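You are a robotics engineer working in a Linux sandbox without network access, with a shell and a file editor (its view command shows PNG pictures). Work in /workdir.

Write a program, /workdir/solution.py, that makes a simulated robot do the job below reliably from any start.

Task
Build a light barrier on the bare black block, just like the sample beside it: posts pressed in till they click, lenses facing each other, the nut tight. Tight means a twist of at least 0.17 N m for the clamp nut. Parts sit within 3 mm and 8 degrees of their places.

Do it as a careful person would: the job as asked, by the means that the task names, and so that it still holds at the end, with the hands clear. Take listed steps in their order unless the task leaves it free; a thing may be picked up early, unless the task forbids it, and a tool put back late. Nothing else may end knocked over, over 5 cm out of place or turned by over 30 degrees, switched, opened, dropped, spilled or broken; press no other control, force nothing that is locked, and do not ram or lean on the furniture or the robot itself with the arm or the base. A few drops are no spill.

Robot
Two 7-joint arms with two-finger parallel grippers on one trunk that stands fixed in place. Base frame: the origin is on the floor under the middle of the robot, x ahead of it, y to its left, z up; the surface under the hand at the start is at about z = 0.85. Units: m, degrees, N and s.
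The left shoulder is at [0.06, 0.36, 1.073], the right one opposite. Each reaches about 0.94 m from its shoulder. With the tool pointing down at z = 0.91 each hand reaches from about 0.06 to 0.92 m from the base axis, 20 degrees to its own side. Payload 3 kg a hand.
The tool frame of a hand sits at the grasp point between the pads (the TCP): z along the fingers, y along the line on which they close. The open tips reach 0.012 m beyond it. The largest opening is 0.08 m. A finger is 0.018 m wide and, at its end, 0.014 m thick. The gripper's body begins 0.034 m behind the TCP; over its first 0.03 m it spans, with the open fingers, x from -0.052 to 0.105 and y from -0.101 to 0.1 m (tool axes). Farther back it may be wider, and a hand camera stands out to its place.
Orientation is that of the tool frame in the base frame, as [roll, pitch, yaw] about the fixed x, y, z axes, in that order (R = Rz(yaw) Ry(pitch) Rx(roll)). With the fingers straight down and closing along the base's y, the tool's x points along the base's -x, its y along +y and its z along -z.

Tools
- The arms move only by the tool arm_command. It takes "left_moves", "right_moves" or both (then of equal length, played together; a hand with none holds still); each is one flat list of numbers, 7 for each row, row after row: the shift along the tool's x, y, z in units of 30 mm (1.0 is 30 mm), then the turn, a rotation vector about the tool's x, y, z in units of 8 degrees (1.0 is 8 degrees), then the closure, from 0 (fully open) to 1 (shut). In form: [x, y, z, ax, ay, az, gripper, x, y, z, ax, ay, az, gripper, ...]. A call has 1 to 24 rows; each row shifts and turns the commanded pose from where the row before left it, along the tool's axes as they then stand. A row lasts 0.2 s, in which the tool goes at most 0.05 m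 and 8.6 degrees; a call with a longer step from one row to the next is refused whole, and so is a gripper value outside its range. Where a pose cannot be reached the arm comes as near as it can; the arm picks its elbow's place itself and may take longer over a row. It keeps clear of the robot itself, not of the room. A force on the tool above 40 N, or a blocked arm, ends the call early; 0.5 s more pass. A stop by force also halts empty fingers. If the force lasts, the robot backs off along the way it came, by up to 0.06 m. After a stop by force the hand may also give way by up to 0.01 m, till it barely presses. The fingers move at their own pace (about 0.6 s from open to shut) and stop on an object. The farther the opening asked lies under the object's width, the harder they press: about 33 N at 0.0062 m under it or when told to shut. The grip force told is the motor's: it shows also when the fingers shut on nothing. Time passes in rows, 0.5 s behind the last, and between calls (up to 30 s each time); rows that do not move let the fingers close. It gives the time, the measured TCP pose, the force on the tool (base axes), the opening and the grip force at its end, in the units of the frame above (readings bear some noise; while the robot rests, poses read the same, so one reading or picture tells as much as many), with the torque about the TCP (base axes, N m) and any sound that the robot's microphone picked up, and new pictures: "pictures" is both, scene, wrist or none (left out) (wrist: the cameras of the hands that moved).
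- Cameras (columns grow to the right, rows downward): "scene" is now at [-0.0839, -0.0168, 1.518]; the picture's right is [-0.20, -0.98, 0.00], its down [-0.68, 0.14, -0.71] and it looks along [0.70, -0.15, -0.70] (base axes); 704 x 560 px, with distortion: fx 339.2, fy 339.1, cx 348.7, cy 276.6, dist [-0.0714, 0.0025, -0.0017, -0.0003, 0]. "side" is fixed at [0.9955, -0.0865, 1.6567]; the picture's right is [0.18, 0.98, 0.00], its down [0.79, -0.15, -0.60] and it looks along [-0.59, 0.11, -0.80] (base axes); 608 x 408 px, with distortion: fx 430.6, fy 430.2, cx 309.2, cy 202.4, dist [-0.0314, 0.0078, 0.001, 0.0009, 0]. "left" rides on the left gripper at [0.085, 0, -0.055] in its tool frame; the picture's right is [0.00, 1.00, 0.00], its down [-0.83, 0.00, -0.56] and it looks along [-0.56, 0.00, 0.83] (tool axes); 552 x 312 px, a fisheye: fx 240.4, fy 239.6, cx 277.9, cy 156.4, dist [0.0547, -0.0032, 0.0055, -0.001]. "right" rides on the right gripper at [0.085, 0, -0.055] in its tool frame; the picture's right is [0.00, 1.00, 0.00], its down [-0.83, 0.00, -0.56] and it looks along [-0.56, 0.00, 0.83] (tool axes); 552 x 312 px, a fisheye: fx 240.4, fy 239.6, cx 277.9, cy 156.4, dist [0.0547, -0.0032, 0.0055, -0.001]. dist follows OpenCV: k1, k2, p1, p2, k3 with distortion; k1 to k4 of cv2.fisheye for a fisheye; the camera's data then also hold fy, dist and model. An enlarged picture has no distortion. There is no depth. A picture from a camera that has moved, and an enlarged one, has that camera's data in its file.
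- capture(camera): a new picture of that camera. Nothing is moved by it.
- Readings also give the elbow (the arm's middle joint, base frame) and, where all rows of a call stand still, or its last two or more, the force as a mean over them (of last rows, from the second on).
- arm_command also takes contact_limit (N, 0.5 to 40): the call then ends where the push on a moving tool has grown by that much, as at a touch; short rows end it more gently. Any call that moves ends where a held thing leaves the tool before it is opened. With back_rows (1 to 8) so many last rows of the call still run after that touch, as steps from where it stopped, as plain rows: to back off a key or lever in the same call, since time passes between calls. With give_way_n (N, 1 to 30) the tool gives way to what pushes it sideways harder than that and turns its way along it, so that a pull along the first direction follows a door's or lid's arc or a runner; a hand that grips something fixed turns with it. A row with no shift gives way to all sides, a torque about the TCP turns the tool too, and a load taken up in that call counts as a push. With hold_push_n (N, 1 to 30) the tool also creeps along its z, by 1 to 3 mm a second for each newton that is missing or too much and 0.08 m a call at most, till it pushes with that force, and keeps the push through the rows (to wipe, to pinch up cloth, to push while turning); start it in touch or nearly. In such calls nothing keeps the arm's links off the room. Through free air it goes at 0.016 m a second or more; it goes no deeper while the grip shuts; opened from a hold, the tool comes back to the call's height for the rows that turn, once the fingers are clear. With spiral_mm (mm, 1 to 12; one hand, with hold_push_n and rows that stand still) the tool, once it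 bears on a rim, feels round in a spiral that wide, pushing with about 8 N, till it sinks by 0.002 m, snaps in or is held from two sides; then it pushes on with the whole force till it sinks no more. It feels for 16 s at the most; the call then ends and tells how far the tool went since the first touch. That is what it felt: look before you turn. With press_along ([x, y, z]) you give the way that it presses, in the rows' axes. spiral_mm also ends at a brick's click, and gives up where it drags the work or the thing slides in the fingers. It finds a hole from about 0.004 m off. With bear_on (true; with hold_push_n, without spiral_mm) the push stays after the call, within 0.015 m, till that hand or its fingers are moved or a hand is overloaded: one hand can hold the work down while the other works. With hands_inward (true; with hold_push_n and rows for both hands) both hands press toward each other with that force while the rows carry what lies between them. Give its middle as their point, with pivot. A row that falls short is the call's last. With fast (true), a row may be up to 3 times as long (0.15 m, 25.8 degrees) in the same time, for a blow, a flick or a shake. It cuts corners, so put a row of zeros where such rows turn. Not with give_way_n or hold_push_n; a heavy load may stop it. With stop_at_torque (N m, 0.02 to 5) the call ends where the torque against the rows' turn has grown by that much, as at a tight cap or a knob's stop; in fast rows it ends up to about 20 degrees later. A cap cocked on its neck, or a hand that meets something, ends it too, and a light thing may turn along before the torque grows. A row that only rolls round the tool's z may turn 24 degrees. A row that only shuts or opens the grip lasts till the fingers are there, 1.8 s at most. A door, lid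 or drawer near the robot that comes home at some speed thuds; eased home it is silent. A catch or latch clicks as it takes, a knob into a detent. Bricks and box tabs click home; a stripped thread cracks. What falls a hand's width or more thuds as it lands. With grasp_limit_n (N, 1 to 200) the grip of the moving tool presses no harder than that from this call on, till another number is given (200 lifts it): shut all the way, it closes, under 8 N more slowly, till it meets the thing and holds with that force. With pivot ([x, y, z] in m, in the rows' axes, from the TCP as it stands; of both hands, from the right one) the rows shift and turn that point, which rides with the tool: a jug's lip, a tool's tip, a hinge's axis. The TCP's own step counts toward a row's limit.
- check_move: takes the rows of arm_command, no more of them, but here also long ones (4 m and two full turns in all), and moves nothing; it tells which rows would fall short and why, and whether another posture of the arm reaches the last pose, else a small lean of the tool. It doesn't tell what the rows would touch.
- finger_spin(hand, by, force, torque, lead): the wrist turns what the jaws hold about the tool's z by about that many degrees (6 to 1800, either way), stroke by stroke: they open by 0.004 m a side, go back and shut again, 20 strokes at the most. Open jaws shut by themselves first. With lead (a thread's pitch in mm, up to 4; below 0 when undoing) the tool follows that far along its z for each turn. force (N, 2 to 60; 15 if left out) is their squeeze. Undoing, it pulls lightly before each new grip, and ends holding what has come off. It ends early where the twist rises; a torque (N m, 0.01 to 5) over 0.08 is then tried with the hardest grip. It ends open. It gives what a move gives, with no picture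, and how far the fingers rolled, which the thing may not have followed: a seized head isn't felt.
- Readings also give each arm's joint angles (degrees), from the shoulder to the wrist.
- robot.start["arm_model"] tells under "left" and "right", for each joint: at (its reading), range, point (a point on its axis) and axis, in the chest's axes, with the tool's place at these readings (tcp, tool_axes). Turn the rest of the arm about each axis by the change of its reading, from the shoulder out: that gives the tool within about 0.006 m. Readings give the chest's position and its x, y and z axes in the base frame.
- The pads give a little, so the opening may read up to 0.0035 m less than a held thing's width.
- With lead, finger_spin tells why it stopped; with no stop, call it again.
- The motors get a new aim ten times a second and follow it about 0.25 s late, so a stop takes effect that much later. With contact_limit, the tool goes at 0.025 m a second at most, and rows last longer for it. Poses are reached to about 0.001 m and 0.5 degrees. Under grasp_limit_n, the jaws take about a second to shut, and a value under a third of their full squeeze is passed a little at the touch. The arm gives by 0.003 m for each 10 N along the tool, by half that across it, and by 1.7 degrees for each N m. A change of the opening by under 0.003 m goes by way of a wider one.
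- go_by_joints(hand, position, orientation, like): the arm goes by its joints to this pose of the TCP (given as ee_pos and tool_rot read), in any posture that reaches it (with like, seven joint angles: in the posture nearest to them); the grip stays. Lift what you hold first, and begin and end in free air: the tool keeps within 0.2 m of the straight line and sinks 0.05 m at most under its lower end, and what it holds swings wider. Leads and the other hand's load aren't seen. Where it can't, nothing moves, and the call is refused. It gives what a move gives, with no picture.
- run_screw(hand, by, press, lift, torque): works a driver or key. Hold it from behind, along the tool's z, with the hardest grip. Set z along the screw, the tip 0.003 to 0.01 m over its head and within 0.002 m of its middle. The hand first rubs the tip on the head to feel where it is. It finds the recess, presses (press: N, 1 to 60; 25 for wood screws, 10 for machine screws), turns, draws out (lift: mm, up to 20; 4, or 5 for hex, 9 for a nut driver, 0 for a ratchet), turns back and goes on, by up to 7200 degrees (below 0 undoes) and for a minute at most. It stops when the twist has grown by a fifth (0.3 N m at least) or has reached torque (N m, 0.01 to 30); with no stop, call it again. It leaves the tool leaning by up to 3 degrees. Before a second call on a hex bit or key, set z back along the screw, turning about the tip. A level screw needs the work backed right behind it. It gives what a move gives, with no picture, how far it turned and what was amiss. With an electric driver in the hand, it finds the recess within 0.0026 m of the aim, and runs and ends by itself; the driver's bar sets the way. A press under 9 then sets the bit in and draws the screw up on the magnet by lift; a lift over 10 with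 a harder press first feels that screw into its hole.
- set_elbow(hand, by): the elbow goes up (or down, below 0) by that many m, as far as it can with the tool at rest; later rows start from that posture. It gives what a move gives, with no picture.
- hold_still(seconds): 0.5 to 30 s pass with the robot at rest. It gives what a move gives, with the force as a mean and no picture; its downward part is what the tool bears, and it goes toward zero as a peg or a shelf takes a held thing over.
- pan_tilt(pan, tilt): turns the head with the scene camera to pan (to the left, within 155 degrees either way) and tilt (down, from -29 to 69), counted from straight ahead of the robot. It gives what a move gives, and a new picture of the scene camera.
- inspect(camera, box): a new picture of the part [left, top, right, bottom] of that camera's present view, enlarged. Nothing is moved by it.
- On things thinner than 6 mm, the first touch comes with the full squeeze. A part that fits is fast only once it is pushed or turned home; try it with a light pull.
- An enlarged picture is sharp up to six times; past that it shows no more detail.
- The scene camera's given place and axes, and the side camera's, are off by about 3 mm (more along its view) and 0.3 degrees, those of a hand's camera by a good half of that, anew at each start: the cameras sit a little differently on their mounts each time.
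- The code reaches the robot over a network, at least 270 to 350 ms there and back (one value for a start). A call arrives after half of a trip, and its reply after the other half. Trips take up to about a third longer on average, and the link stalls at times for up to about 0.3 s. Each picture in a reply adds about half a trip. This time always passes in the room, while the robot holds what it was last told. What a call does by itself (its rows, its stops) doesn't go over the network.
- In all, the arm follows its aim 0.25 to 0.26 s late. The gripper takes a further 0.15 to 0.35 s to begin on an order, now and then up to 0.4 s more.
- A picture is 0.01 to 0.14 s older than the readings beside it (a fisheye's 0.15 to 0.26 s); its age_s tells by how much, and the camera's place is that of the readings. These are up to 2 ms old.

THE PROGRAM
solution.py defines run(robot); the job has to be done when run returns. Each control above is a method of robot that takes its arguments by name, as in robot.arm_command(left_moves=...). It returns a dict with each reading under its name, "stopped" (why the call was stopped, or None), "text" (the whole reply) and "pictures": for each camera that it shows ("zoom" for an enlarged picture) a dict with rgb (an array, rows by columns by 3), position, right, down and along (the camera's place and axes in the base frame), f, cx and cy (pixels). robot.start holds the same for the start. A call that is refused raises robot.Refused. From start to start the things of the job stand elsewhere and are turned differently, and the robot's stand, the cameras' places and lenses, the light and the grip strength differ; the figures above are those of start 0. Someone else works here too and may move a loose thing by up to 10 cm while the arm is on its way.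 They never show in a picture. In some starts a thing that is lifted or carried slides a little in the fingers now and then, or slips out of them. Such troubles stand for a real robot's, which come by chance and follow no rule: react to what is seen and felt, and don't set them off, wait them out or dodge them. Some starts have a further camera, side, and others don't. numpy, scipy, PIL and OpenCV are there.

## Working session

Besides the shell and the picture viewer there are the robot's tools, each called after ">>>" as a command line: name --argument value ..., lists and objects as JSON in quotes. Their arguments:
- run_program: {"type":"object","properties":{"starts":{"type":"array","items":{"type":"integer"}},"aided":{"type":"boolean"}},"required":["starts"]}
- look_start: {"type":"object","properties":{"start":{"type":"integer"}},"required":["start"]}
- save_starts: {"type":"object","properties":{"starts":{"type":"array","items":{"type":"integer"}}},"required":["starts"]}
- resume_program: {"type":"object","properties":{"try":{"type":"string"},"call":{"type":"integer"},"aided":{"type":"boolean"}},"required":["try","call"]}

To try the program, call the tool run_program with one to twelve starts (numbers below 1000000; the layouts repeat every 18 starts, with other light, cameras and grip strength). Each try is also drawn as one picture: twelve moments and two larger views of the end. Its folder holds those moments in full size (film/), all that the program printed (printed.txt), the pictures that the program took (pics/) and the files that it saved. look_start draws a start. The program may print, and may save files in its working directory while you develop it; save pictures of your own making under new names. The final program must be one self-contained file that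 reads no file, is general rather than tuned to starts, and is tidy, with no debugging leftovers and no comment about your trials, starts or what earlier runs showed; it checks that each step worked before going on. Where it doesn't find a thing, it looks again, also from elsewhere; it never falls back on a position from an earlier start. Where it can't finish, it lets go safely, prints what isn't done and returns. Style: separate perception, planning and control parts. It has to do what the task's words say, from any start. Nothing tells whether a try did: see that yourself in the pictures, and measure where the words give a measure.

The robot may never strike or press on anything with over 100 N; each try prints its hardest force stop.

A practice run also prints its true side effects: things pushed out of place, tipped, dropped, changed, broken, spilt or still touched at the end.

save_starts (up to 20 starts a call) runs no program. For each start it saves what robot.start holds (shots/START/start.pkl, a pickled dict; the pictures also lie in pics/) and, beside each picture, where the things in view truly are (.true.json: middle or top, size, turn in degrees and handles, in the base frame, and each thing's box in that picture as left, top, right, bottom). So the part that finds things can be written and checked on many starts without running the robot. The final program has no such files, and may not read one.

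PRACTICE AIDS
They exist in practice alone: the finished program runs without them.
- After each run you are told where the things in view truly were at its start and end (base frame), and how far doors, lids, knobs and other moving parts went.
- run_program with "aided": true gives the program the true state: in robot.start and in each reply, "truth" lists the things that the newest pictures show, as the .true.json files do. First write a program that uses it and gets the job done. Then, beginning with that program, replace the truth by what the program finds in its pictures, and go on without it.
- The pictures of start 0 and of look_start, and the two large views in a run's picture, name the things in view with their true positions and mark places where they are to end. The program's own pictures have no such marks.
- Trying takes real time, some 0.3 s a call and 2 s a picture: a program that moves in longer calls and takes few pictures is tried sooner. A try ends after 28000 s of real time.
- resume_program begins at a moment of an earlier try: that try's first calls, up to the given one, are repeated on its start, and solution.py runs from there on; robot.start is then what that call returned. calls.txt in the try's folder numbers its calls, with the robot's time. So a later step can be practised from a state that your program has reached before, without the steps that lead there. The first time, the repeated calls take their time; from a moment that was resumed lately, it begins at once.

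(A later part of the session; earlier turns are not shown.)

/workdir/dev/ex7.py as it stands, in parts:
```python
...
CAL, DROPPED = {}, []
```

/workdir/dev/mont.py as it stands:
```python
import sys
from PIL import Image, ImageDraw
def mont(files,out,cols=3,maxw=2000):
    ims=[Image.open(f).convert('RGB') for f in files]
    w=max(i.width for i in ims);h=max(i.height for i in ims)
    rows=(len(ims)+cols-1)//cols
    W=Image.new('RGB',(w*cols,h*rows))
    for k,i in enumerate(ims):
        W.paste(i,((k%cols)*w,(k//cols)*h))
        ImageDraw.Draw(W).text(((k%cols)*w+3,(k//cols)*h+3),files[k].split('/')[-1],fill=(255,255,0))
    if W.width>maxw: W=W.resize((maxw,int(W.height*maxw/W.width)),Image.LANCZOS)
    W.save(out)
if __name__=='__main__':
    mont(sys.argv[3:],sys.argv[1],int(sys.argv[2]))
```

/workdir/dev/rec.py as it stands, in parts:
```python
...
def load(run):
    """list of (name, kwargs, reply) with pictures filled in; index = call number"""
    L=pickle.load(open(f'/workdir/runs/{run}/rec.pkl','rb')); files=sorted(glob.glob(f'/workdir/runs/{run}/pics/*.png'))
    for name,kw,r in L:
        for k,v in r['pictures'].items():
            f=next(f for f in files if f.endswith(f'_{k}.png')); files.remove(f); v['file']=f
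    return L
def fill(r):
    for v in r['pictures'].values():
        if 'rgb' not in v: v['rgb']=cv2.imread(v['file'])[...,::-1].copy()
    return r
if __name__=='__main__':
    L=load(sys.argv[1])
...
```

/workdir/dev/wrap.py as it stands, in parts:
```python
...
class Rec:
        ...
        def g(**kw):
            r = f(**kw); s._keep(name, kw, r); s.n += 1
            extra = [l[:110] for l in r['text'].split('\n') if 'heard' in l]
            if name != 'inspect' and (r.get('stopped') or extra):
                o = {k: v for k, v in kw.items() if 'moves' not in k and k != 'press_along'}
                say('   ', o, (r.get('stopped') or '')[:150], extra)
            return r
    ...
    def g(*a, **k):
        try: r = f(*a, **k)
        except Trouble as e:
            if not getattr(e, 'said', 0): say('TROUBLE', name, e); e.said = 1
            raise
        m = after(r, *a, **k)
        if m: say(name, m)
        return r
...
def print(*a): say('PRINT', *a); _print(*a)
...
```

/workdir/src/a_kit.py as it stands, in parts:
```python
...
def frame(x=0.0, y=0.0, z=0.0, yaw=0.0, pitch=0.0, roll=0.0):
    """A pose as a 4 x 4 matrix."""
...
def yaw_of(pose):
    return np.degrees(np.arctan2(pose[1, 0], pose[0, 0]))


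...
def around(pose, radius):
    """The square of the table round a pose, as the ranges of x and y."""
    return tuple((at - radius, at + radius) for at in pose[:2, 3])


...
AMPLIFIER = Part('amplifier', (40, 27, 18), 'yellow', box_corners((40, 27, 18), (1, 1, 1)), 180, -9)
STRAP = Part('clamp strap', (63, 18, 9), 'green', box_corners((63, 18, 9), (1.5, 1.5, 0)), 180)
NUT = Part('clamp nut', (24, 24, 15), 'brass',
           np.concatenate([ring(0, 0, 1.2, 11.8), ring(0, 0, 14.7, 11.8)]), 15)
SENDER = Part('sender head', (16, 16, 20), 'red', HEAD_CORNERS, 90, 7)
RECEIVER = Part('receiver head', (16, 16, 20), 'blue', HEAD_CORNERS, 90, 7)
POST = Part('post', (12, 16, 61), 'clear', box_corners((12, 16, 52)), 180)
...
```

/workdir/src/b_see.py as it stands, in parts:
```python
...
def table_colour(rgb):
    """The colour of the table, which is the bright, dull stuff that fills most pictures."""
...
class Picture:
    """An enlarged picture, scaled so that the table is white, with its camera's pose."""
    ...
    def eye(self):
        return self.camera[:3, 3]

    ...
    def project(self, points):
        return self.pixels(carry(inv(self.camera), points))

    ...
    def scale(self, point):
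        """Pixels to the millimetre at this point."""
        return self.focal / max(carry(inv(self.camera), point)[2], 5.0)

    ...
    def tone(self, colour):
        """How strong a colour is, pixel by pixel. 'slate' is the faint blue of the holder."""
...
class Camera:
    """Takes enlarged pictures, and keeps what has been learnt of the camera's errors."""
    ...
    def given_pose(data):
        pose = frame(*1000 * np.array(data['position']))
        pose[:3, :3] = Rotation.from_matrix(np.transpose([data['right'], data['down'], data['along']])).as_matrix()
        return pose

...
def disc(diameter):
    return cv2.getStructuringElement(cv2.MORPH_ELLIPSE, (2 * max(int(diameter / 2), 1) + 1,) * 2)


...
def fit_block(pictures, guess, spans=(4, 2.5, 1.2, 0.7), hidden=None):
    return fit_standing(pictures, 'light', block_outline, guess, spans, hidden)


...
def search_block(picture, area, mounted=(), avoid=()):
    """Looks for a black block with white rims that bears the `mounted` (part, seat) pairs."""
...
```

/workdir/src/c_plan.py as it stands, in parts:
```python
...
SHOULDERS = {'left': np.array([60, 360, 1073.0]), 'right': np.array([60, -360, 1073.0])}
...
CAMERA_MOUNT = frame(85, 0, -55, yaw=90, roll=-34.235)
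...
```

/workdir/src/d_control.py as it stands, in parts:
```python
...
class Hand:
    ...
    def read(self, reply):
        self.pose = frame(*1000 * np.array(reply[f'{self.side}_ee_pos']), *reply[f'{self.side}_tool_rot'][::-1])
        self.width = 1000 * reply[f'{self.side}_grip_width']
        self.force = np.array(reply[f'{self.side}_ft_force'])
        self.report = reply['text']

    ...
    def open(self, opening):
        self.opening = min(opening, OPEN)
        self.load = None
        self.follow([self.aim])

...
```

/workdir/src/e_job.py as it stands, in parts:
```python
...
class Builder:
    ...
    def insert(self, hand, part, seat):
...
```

View /workdir/pics/a.png

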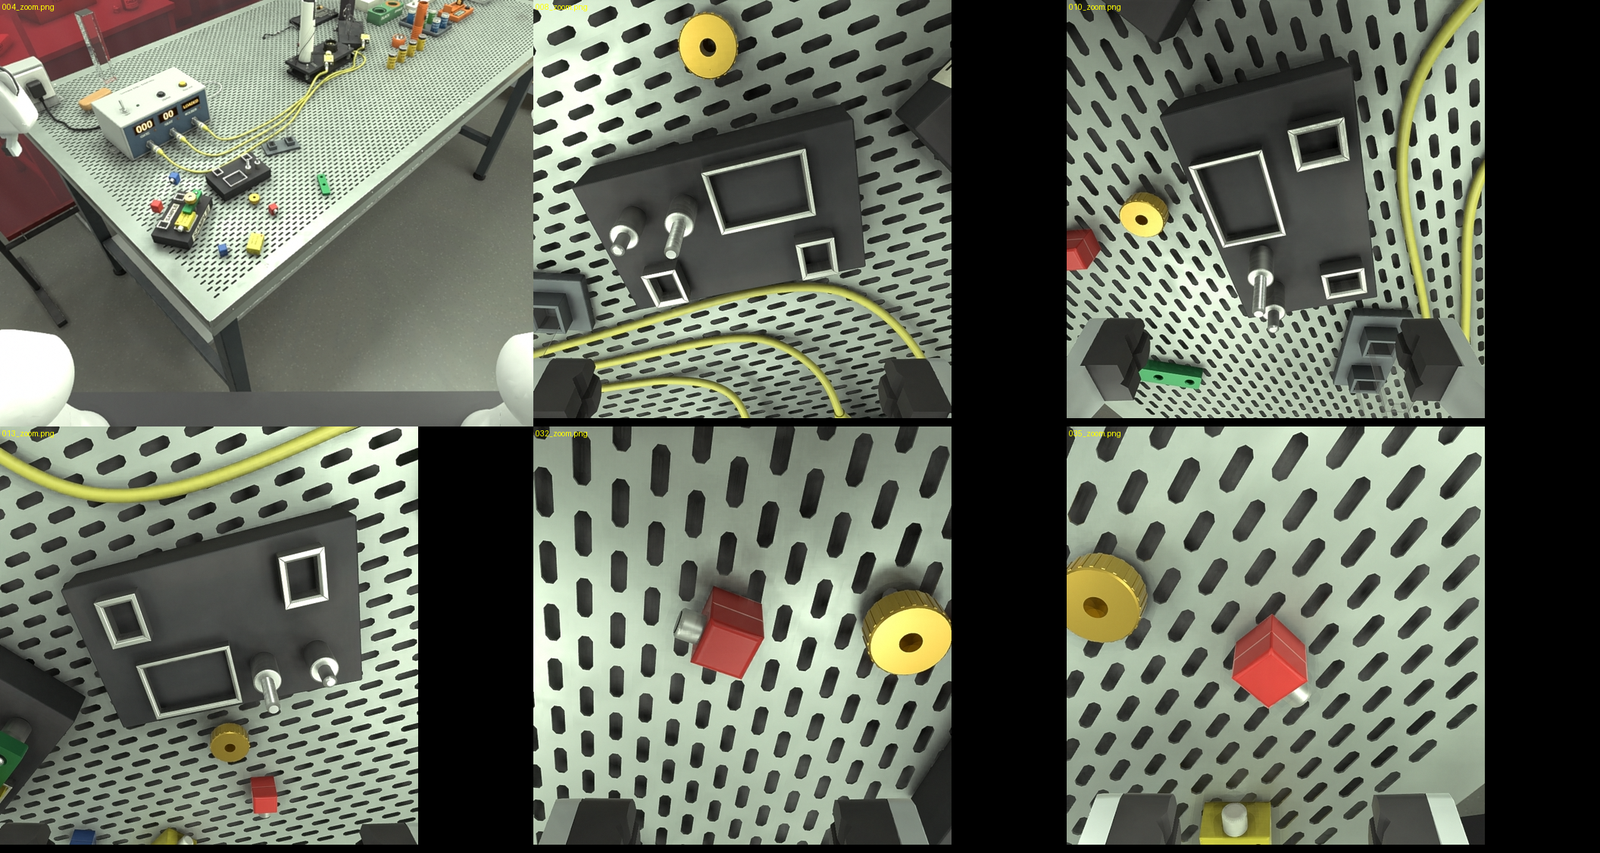

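```bash
cd /workdir; cat > dev/off.py <<'E'
import sys,time,glob,re,pickle; sys.path.insert(0,'/workdir/dev')
from rec import load,fill
exec(''.join(open(f'/workdir/src/{n}.py').read() for n in ('a_kit','b_see','c_plan','d_control','e_job')))
np.set_printoptions(precision=2,suppress=True,linewidth=200)
TNAME = {AMPLIFIER: 'fibre amplifier', STRAP: 'clamp strap', NUT: 'clamp nut', SENDER: 'sender head', RECEIVER: 'receiver head', POST: 'acrylic post'}
def tool_at(L,i,side):
    while f'{side}_ee_pos' not in L[i][2]: i-=1
    r=L[i][2]; return frame(*1000*np.array(r[f'{side}_ee_pos']),*r[f'{side}_tool_rot'][::-1]), 1000*r[f'{side}_grip_width']
def shift_of(L,side):
    return (tool_at(L,0,side)[0]@CAMERA_MOUNT-Camera.given_pose(L[0][2]['pictures'][side]))[:3,3]
def pic(L,i,corr=np.eye(4),white=None):
    side=L[i][1]['camera']; d=fill(L[i][2])['pictures']['zoom']
    sh=shift_of(L,side) if side in SHOULDERS else np.zeros(3)
    return Picture(d,frame(*sh)@Camera.given_pose(d)@corr,table_colour(d['rgb']) if white is None else white)
def truth(L,i,name):
    return [t for t in L[i][2].get('truth') or [] if t['name']==name and 'centre' in t]
def tpose(t): return frame(t['centre'][0]*1e3,t['centre'][1]*1e3,850,t['yaw'])
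E
cat > dev/t_cal.py <<'E'
from off import *
for run in sorted(glob.glob('runs/01[67]*')):
    run=run[5:]; L=load(run)
    for m in re.finditer(r'#(\d+) fit_camera_mount',open(f'runs/{run}/log.txt').read()):
        n=int(m[1]); P=[pic(L,i) for i in (n-4,n-2,n)]; T=tpose(truth(L,n,'barrier block')[0])
        out=[]
        for p in P:
            r,s=search_block(p,around(T,40)); f=fit_block([p],r); out.append(f'{(f.pose-T)[:2,3]} {f.share:.2f}')
        print(run,n,*out)
E
timeout 500 python3 dev/t_cal.py
```

```text
016_start1 11 [33.66 31.54] 0.30 [-0.5  -0.87] 0.92 [-0.32  0.53] 0.91
016_start1 52 [30.02 30.1 ] 0.27 [31.51 30.2 ] 0.41 [ 0.38 -0.96] 0.51
016_start2 11 [0.48 0.54] 0.56 [1.28 0.36] 0.57 [ 0.37 -0.8 ] 0.68
016_start2 114 [35.6  33.64] 0.32 [34.54 29.45] 0.24 [ 1.03 -1.59] 0.62
016_start3 11 [0.92 0.97] 0.97 [1.3  0.43] 0.96 [ 0.41 -0.72] 0.95
016_start4 11 [30.14 30.66] 0.44 [-0.79 -0.69] 0.94 [-0.65 -0.79] 0.97
016_start4 21 [ 1.37 -1.72] 0.87 [2.12 0.59] 0.78 [-1.85  1.88] 0.93
016_start5 11 [0.85 0.45] 0.60 [ 0.73 -0.13] 0.61 [0.52 0.28] 0.74
016_start5 48 [36.81 30.48] 0.24 [38.75 35.14] 0.22 [0.58 0.93] 0.79
016_start6 11 [0.11 0.59] 0.92 [ 0.35 -0.43] 0.92 [-0.73 -0.35] 0.97
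016_start7 11 [ 0.61 -0.08] 0.68 [-0.68  0.52] 0.48 [0.27 0.65] 0.84
016_start7 21 [0.69 0.04] 0.55 [1.34 0.66] 0.42 [1.58 0.38] 0.55
016_start8 16 [0.7  0.75] 0.57 [-0.04 -2.17] 0.50 [-2.05 -0.75] 0.66Traceback (most recent call last):
  File "/workdir/dev/t_cal.py", line 5, in <module>
    n=int(m[1]); P=[pic(L,i) for i in (n-4,n-2,n)]; T=tpose(truth(L,n,'barrier block')[0])
                    ~~~^^^^^
  File "/workdir/dev/off.py", line 12, in pic
    side=L[i][1]['camera']; d=fill(L[i][2])['pictures']['zoom']
         ~~~~~~~^^^^^^^^^^
KeyError: 'camera'
```

```bash
cd /workdir; cat > dev/t_cal.py <<'E'
from off import *
for run,idx in (('016_start1',(7,9,11)),('016_start4',(7,9,11)),('017_start14',(7,9,11))):
    L=load(run); T=tpose(truth(L,11,'barrier block')[0])
    for i in idx:
        p=pic(L,i); r,s=search_block(p,around(T,40)); f=fit_block([p],r); g=fit_block([p],T)
        print(run,i,(r-T)[:2,3],yaw_of(r)-yaw_of(T),round(s,2),(f.pose-T)[:2,3],round(f.share,2),g.values,round(g.share,2),[t['centre'] for t in truth(L,i,'barrier block')])
E
timeout 500 python3 dev/t_cal.py
```

```text
016_start1 7 [32. 32.] 181.0 0.91 [33.66 31.54] 0.3 [ 0.98 -0.67 -0.48] 0.56 [[0.512, 0.095, 0.884]]
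016_start1 9 [-1. -1.] 0.9999999999999858 0.93 [-0.5  -0.87] 0.92 [-0.5  -0.87 -0.44] 0.92 [[0.512, 0.095, 0.884]]
016_start1 11 [-1.  2.] 0.9999999999999858 0.97 [-0.32  0.53] 0.91 [-0.32  0.53 -0.5 ] 0.91 [[0.512, 0.095, 0.884]]
016_start4 7 [29. 29.] 178.0 0.94 [30.14 30.66] 0.44 [-0.02 -1.2  -0.57] 0.95 [[0.629, 0.042, 0.884]]
016_start4 9 [-1. -1.] -2.000000000000014 0.95 [-0.79 -0.69] 0.94 [-0.79 -0.69 -0.36] 0.94 [[0.629, 0.042, 0.884]]
016_start4 11 [-1. -1.] -2.000000000000014 0.94 [-0.65 -0.79] 0.97 [-0.65 -0.79 -0.61] 0.97 [[0.629, 0.042, 0.884]]
017_start14 7 [ 5. -1.] 0.9999999999999929 0.89 [4.01 0.29] 0.98 [4.01 0.29 0.02] 0.98 [[0.607, 0.11, 0.884]]
017_start14 9 [-1. -4.] 0.9999999999999929 0.94 [ 0.49 -3.83] 0.94 [ 0.49 -3.82  0.11] 0.94 [[0.607, 0.11, 0.884]]
017_start14 11 [-4. -1.] 0.9999999999999929 0.99 [-2.75 -0.37] 0.97 [-2.75 -0.37  0.12] 0.97 [[0.607, 0.11, 0.884]]
```

```bash
cd /workdir; python3 dev/rec.py 017_start12 82 84 | cut -c1-420; python3 - <<'E'
import sys; sys.path.insert(0,'dev')
from off import *
L=load('017_start12'); p=pic(L,4)
print([(t['name'],t.get('centre')) for t in L[4][2]['truth']])
im=L[4][2]['pictures']['zoom']['rgb'].copy(); print(im.shape)
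for c in ([717,428,860],): cv2.circle(im,tuple(p.project(np.array(c,float)).astype(int)),14,(255,0,0),1)
for t in truth(L,4,'receiver head'): cv2.circle(im,tuple(p.project(np.array(t['centre'])*1e3).astype(int)),14,(0,255,0),1)
cv2.imwrite('pics/a.png',cv2.resize(im[...,::-1],None,fx=2,fy=2))
E
```

```text
82 inspect {'camera': 'left', 'box': [192, 60, 364, 232]}
83 16 {} 135.3 [0.6582, 0.3356, 0.9384] [179.8, -0.5, -170.6] [-0.3, 0.0, 0.2] 0.0561 [-43.0, 26.3, 48.5, 114.1, -25.4, 51.2, 28.5] ["left joints allow a turn about the tool's z of: [260.0, -100.0]", 'stops so far: 1, the hardest at 54 N', 'stopped in row 13 (left hand): the force on the tool passed its limit at 54 N (the readings are from after the stop); the commanded pose is now the measured one']
84 1 {} 136.5 [0.6567, 0.3321, 0.9387] [-179.9, -0.6, -171.1] [-1.7, -3.9, 1.5] 0.0674 [-43.1, 26.1, 48.9, 114.4, -25.0, 51.0, 28.1] ["left joints allow a turn about the tool's z of: [260.0, -100.0]", 'stops so far: 1, the hardest at 54 N']
[('barrier block', [0.56, 0.132, 0.884]), ('sender head', [0.535, -0.03, 0.86]), ('receiver head', [0.412, 0.201, 0.86]), ('fibre amplifier', [0.429, 0.108, 0.859]), ('clamp strap', [0.463, 0.038, 0.854]), ('acrylic post', [0.608, -0.002, 0.888]), ('acrylic post', [0.655, -0.009, 0.888]), ('clamp nut', [0.496, 0.073, 0.857]), ('sample barrier', [0.47, 0.264, 0.9]), ('controller power switch', [0.699, 0.417, 0.973]), ('gate cable plug', [0.653, 0.349, 0.878])]
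(563, 704, 3)
```

View /workdir/pics/a.png

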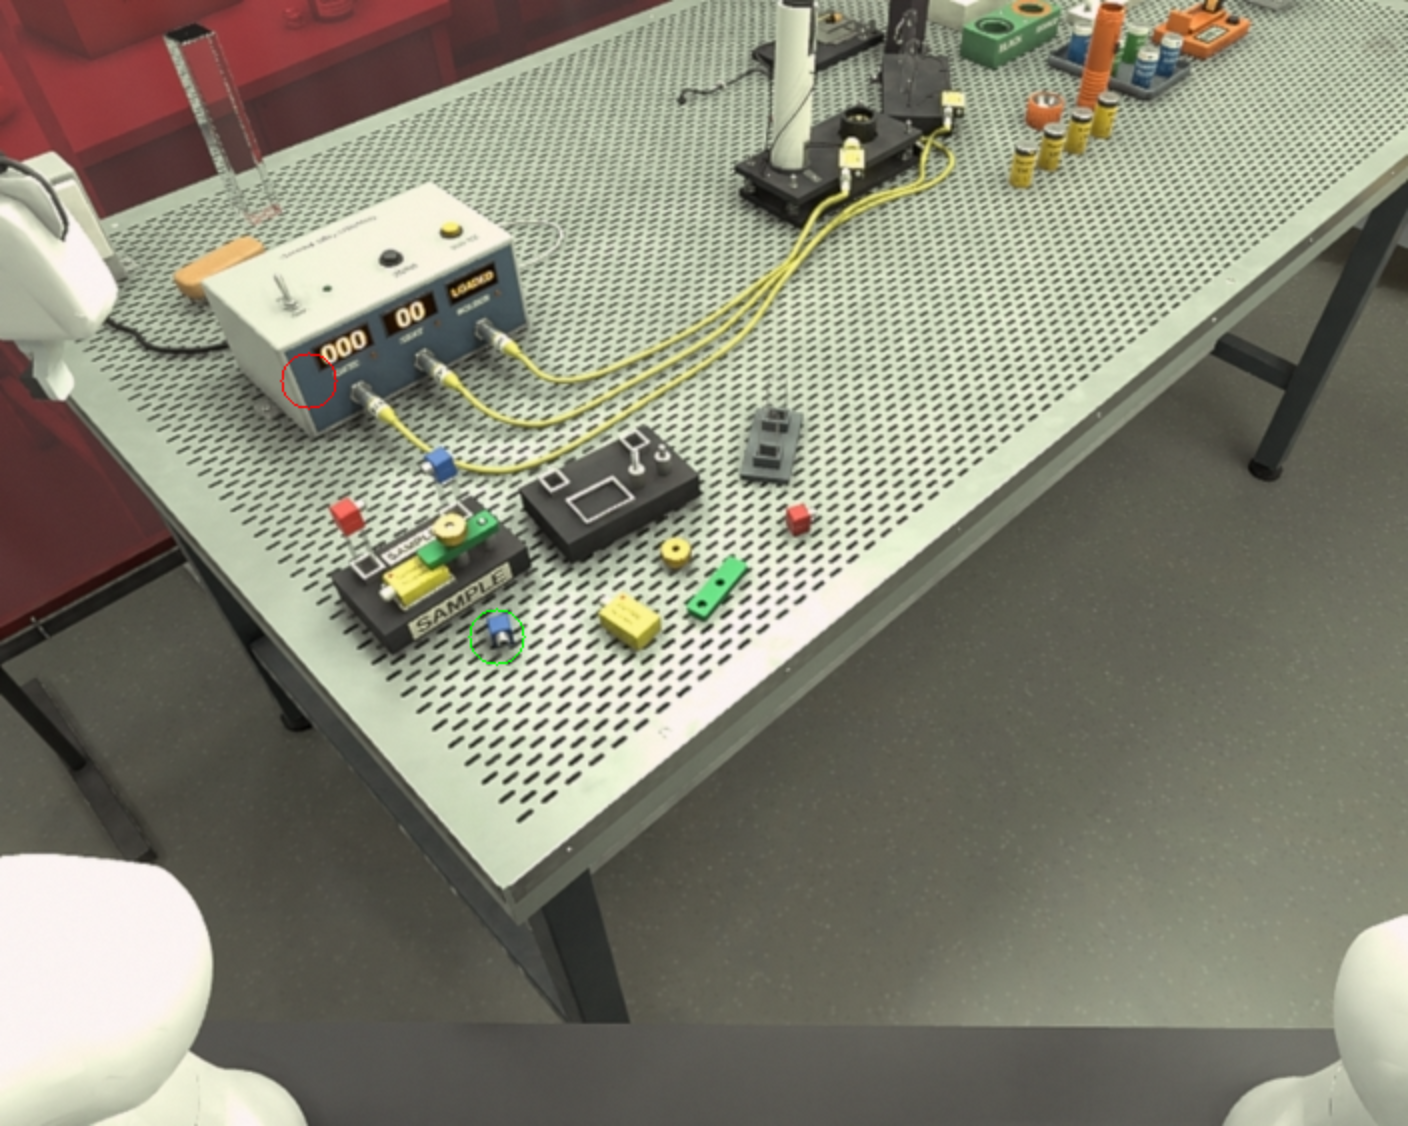

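```bash
cd /workdir; grep -H 'VIEW post' runs/017_start*/log.txt | awk '{print $1,$3}' | sed 's/runs.//; s/.log.txt://' | tr '\n' ' '; cd dev; python3 - <<'E'
from rec import load
from mont import mont
import re
fs=[]
for s in (9,12,17):
    L=load(f'017_start{s}')
    for m in re.finditer(r'#(\d+) VIEW post',open(f'../runs/017_start{s}/log.txt').read()): fs.append(L[int(m[1])][2]['pictures']['zoom']['file'])
mont(fs[:9],'../pics/a.png',3,1656); mont(fs[9:],'../pics/b.png',3,1656)
E
```

```text
017_start11 #35 017_start11 #37 017_start11 #39 017_start11 #57 017_start11 #59 017_start11 #61 017_start12 #31 017_start12 #33 017_start12 #35 017_start12 #50 017_start12 #52 017_start12 #54 017_start13 #34 017_start13 #36 017_start13 #38 017_start13 #56 017_start13 #58 017_start13 #60 017_start17 #38 017_start17 #40 017_start17 #42 017_start17 #56 017_start17 #58 017_start17 #60 017_start9 #30 017_start9 #32 017_start9 #34 017_start9 #48 017_start9 #50 017_start9 #52 
```

View /workdir/pics/a.png

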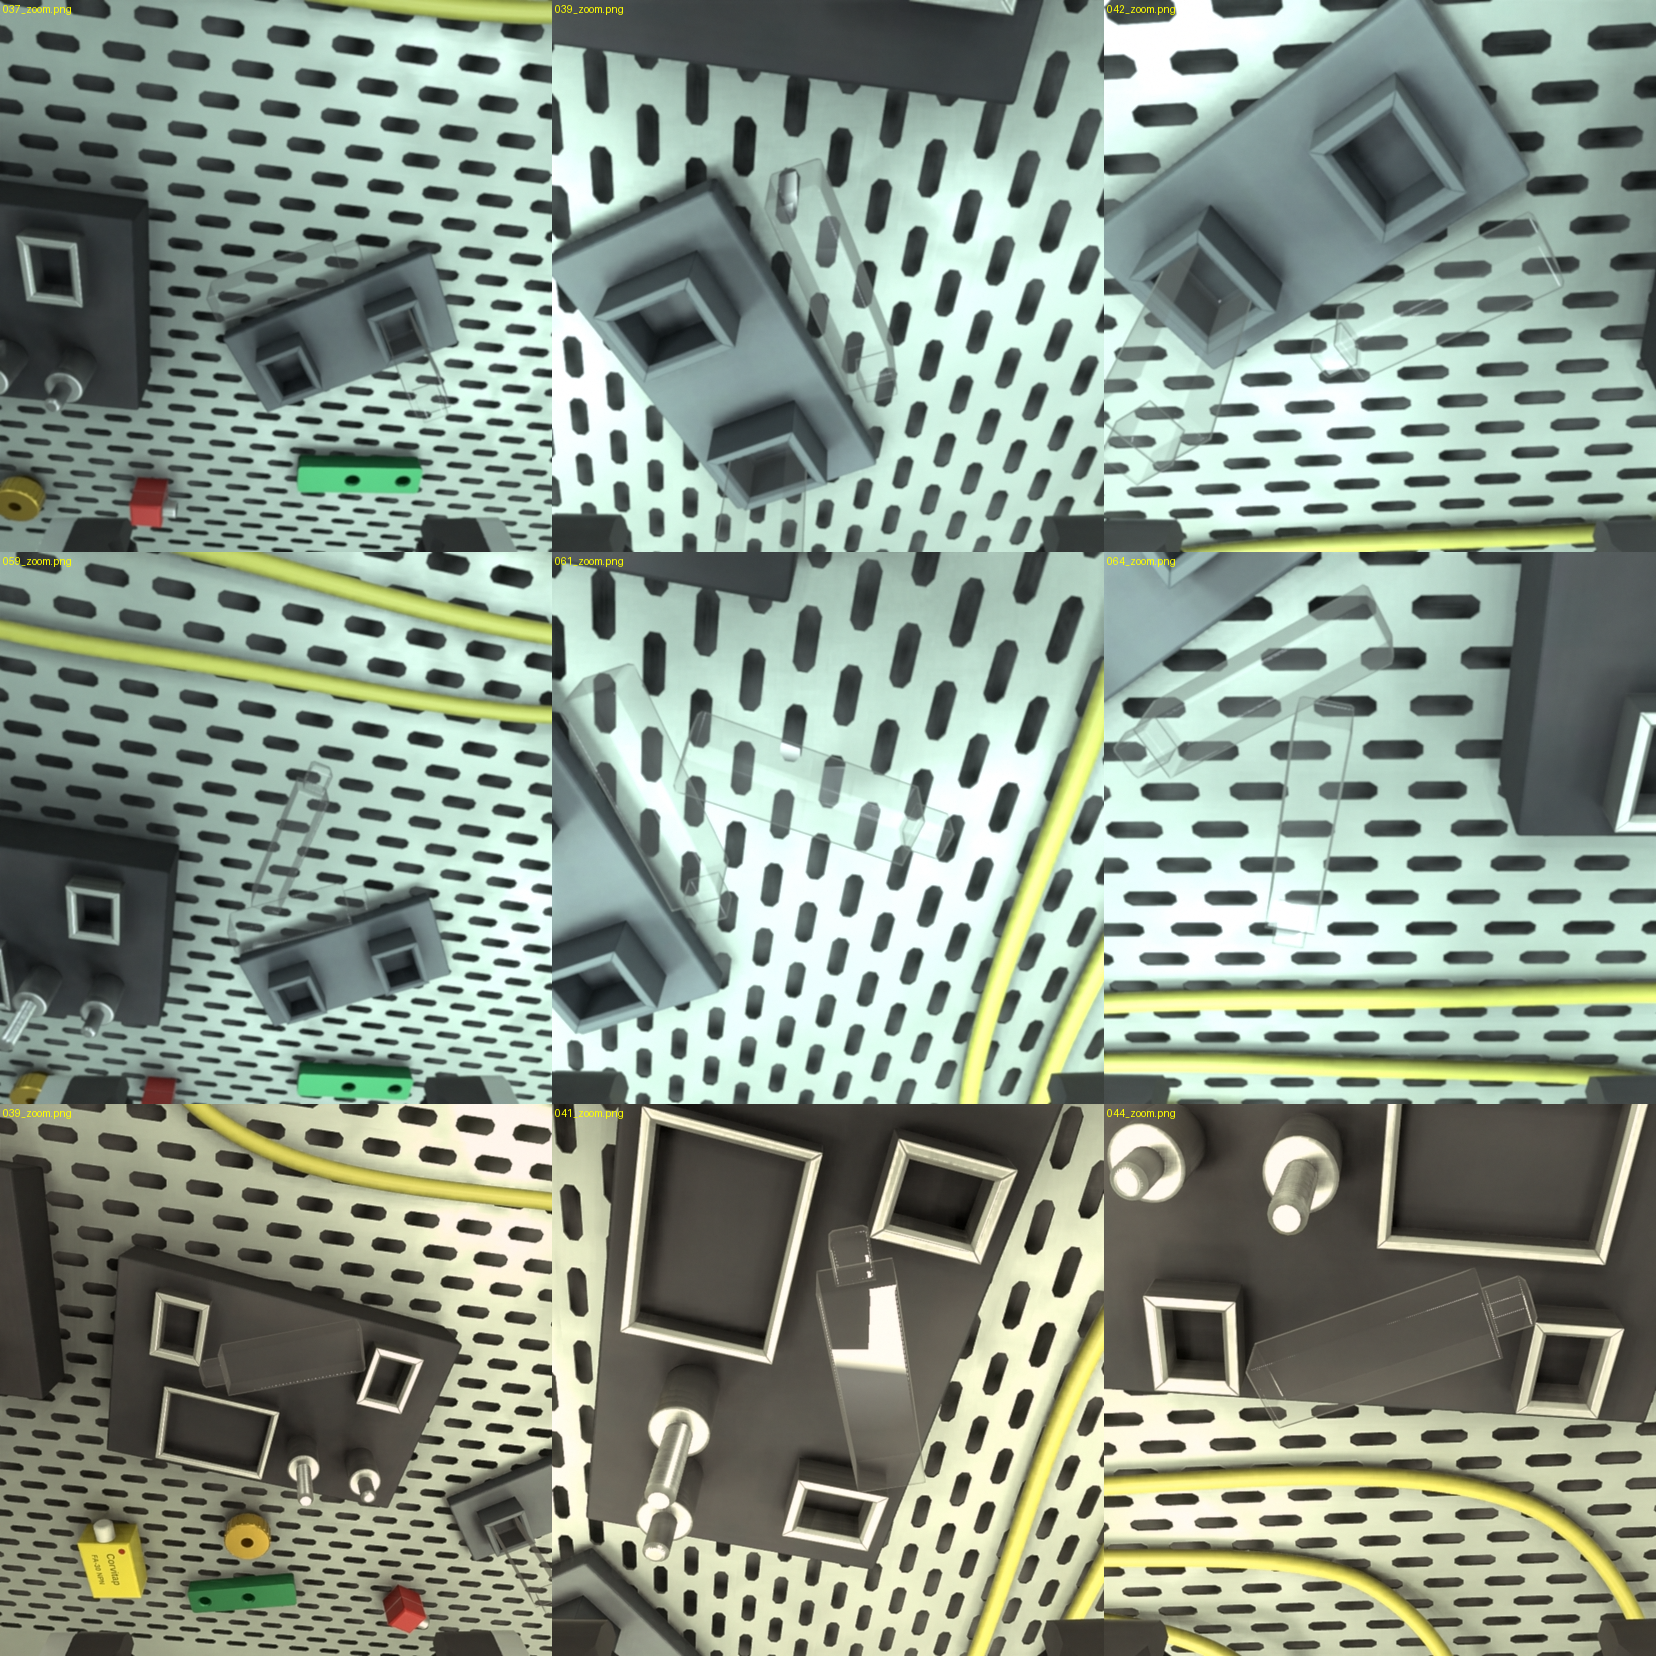

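View /workdir/pics/b.png

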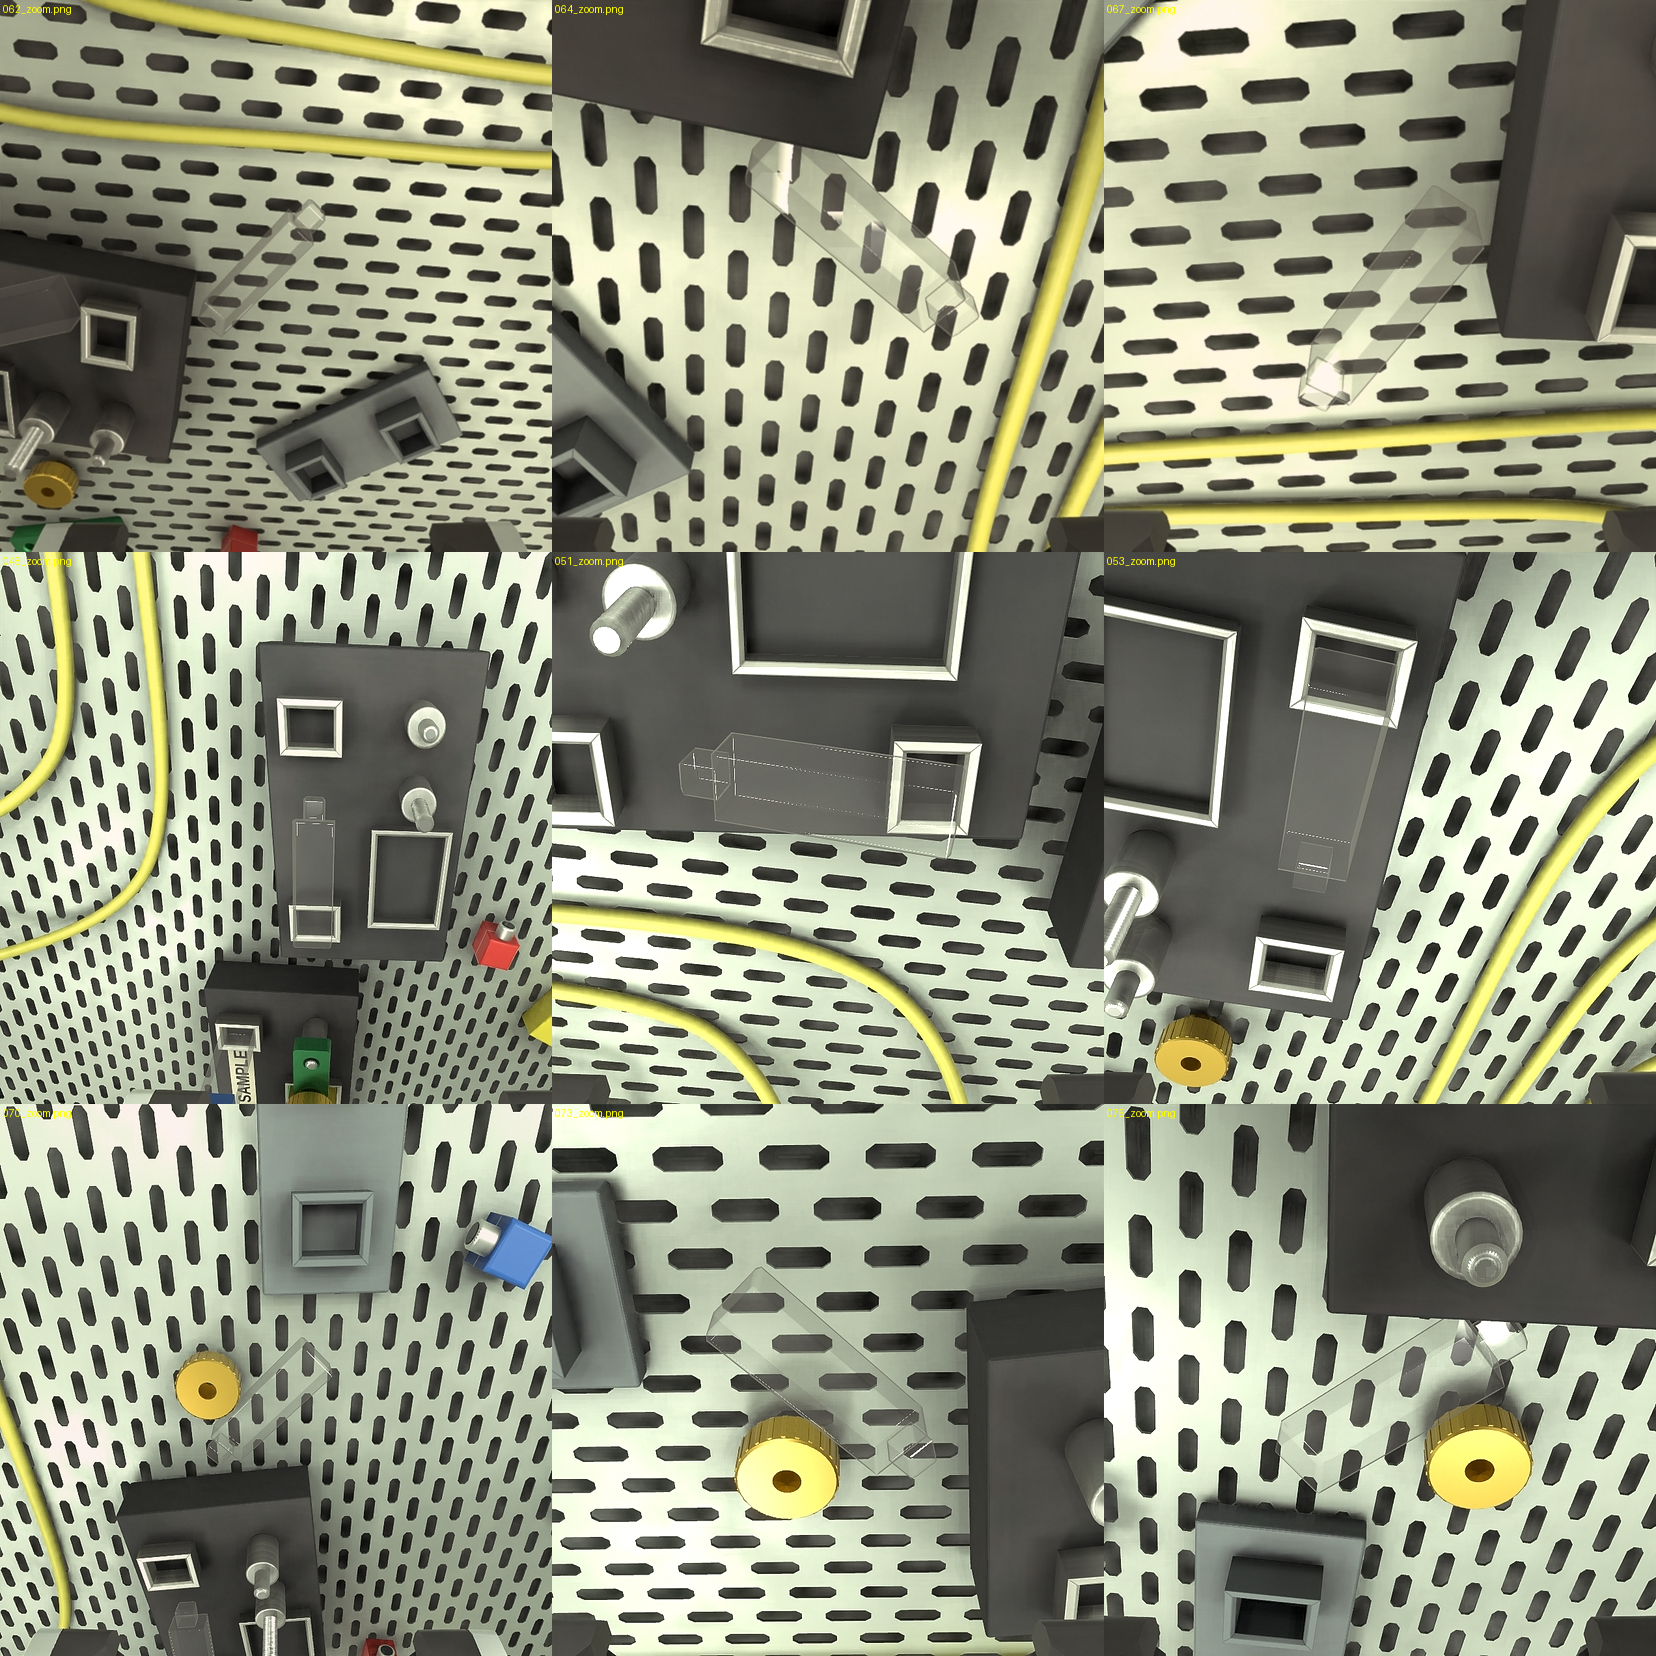

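```bash
cd /workdir; cat > dev/t_fell.py <<'E'
from off import *
def cases(runs='017'):
    out=[]
    for d in sorted(glob.glob(f'/workdir/runs/{runs}_*')):
        run=d.split('/')[-1]; txt=open(d+'/log.txt').read(); L=None
        for m in re.finditer(r'FELL (.*?) (\[.*?\]) (\S+) (\S+) from \[(.*?)\]((?:\n.*VIEW.*)+)',txt):
            L=L or load(run); CAL,B,S,H=pickle.load(open(d+'/cal.pkl','rb'))
            idx=[int(i) for i in re.findall(r'#(\d+) VIEW',m[6])]; side=L[idx[0]][1]['camera']
            part=next(p for p in TNAME if p.name==m[1])
            out.append(dict(run=run,L=L,idx=idx,part=part,c=np.array(eval(m[2]))*1e3,yaw=float(m[3]),tilt=float(m[4]),side=side,B=B,S=S,H=H,drop=np.array(m[5].split(),float),
                P=[pic(L,i,CAL[side][1],CAL[side][2]) for i in idx]))
    return out
if __name__=='__main__':
    ims=[]
    for c in cases():
        if c['part'] is POST or (c['tilt']==0 and c['part'] is not NUT): continue
        for i,p in zip(c['idx'],c['P']):
            u=p.project(c['c']); r=p.scale(c['c'])*(22 if c['part'] is not AMPLIFIER else 34); im=c['L'][i][2]['pictures']['zoom']['rgb'][...,::-1]
            M=np.array([[1,0,r-u[0]],[0,1,r-u[1]]])*130/r; im=cv2.warpAffine(im,M,(260,260),flags=cv2.INTER_CUBIC)
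            cv2.putText(im,f"{c['run'][9:]} t{c['tilt']:.0f}",(3,14),0,0.5,(255,0,255),2); ims.append(im)
    while len(ims)%6: ims.append(ims[0]*0)
    cv2.imwrite('/workdir/pics/a.png',np.vstack([np.hstack(ims[i:i+6]) for i in range(0,len(ims),6)]))
E
python3 dev/t_fell.py
```

```text
(no output)
```

View /workdir/pics/a.png

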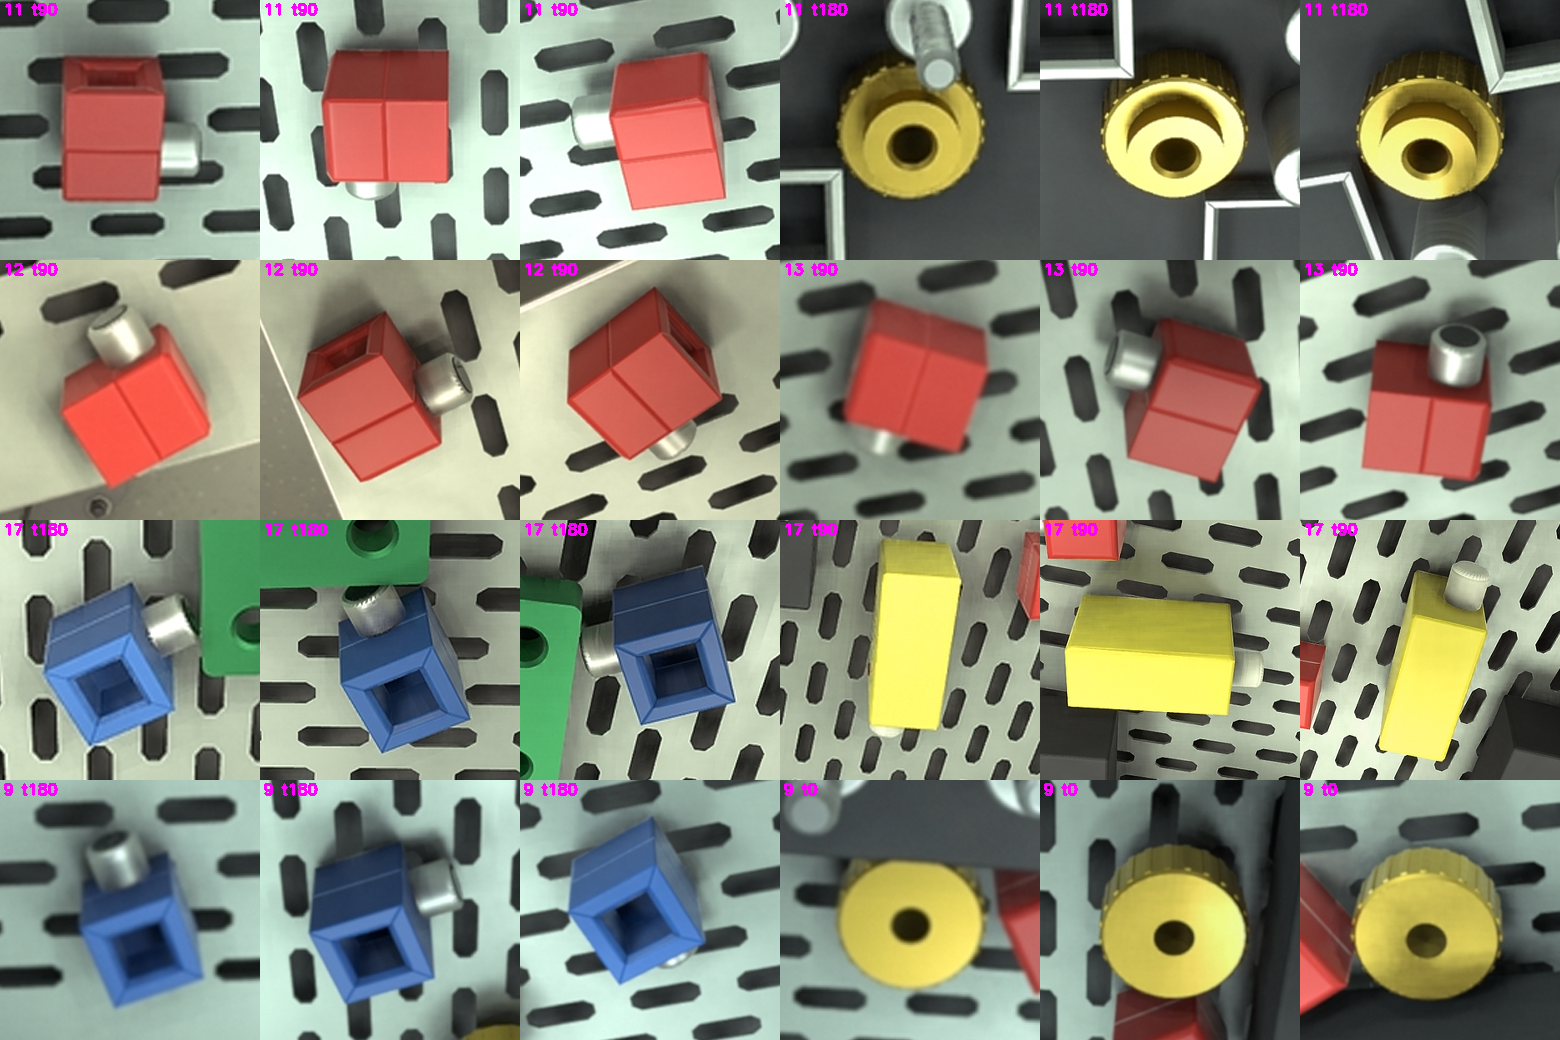

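```bash
cd /workdir
cat > dev/t_post.py <<'E'
from t_fell import *
def grain(p):
    light=p.tone('light')
    g=cv2.Sobel(light,cv2.CV_32F,1,0,ksize=3,scale=1/8)+1j*cv2.Sobel(light,cv2.CV_32F,0,1,ksize=3,scale=1/8)
    strong=cv2.morphologyEx(light,cv2.MORPH_GRADIENT,disc(7))>0.3
    strong|=cv2.dilate((p.hsv[...,1]>0.35).astype(np.uint8)*(p.hsv[...,2]>0.3),disc(5))>0
    z=g*g*~strong; z=cv2.GaussianBlur(z.real,(0,0),1.2)+1j*cv2.GaussianBlur(z.imag,(0,0),1.2)
    noise=np.median(np.abs(g[~strong])**2)
    print('%.4f'%noise**.5,end=' ')
    return z/(np.abs(z)+3*noise)*~strong
if __name__=='__main__':
    ims=[]
    C=[c for c in cases() if c['part'] is POST]
    for c in C:
        for p in c['P'][:2]:
            z=grain(p); h=np.stack([(np.angle(z)/2/np.pi*360)%360,np.ones(z.shape),np.abs(z)],-1).astype(np.float32)
            ims.append((cv2.cvtColor(h,cv2.COLOR_HSV2BGR)*255).astype(np.uint8))
    ims=[ims[i] for i in (0,1,4,5,12,13,16,17,18)]
    cv2.imwrite('/workdir/pics/a.png',np.vstack([np.hstack(ims[i:i+3]) for i in range(0,9,3)]))
E
python3 dev/t_post.py
```

```text
0.0039 0.0031 0.0032 0.0032 0.0038 0.0033 0.0046 0.0034 0.0033 0.0037 0.0045 0.0030 0.0040 0.0029 0.0034 0.0032 0.0039 0.0032 0.0048 0.0034 
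```

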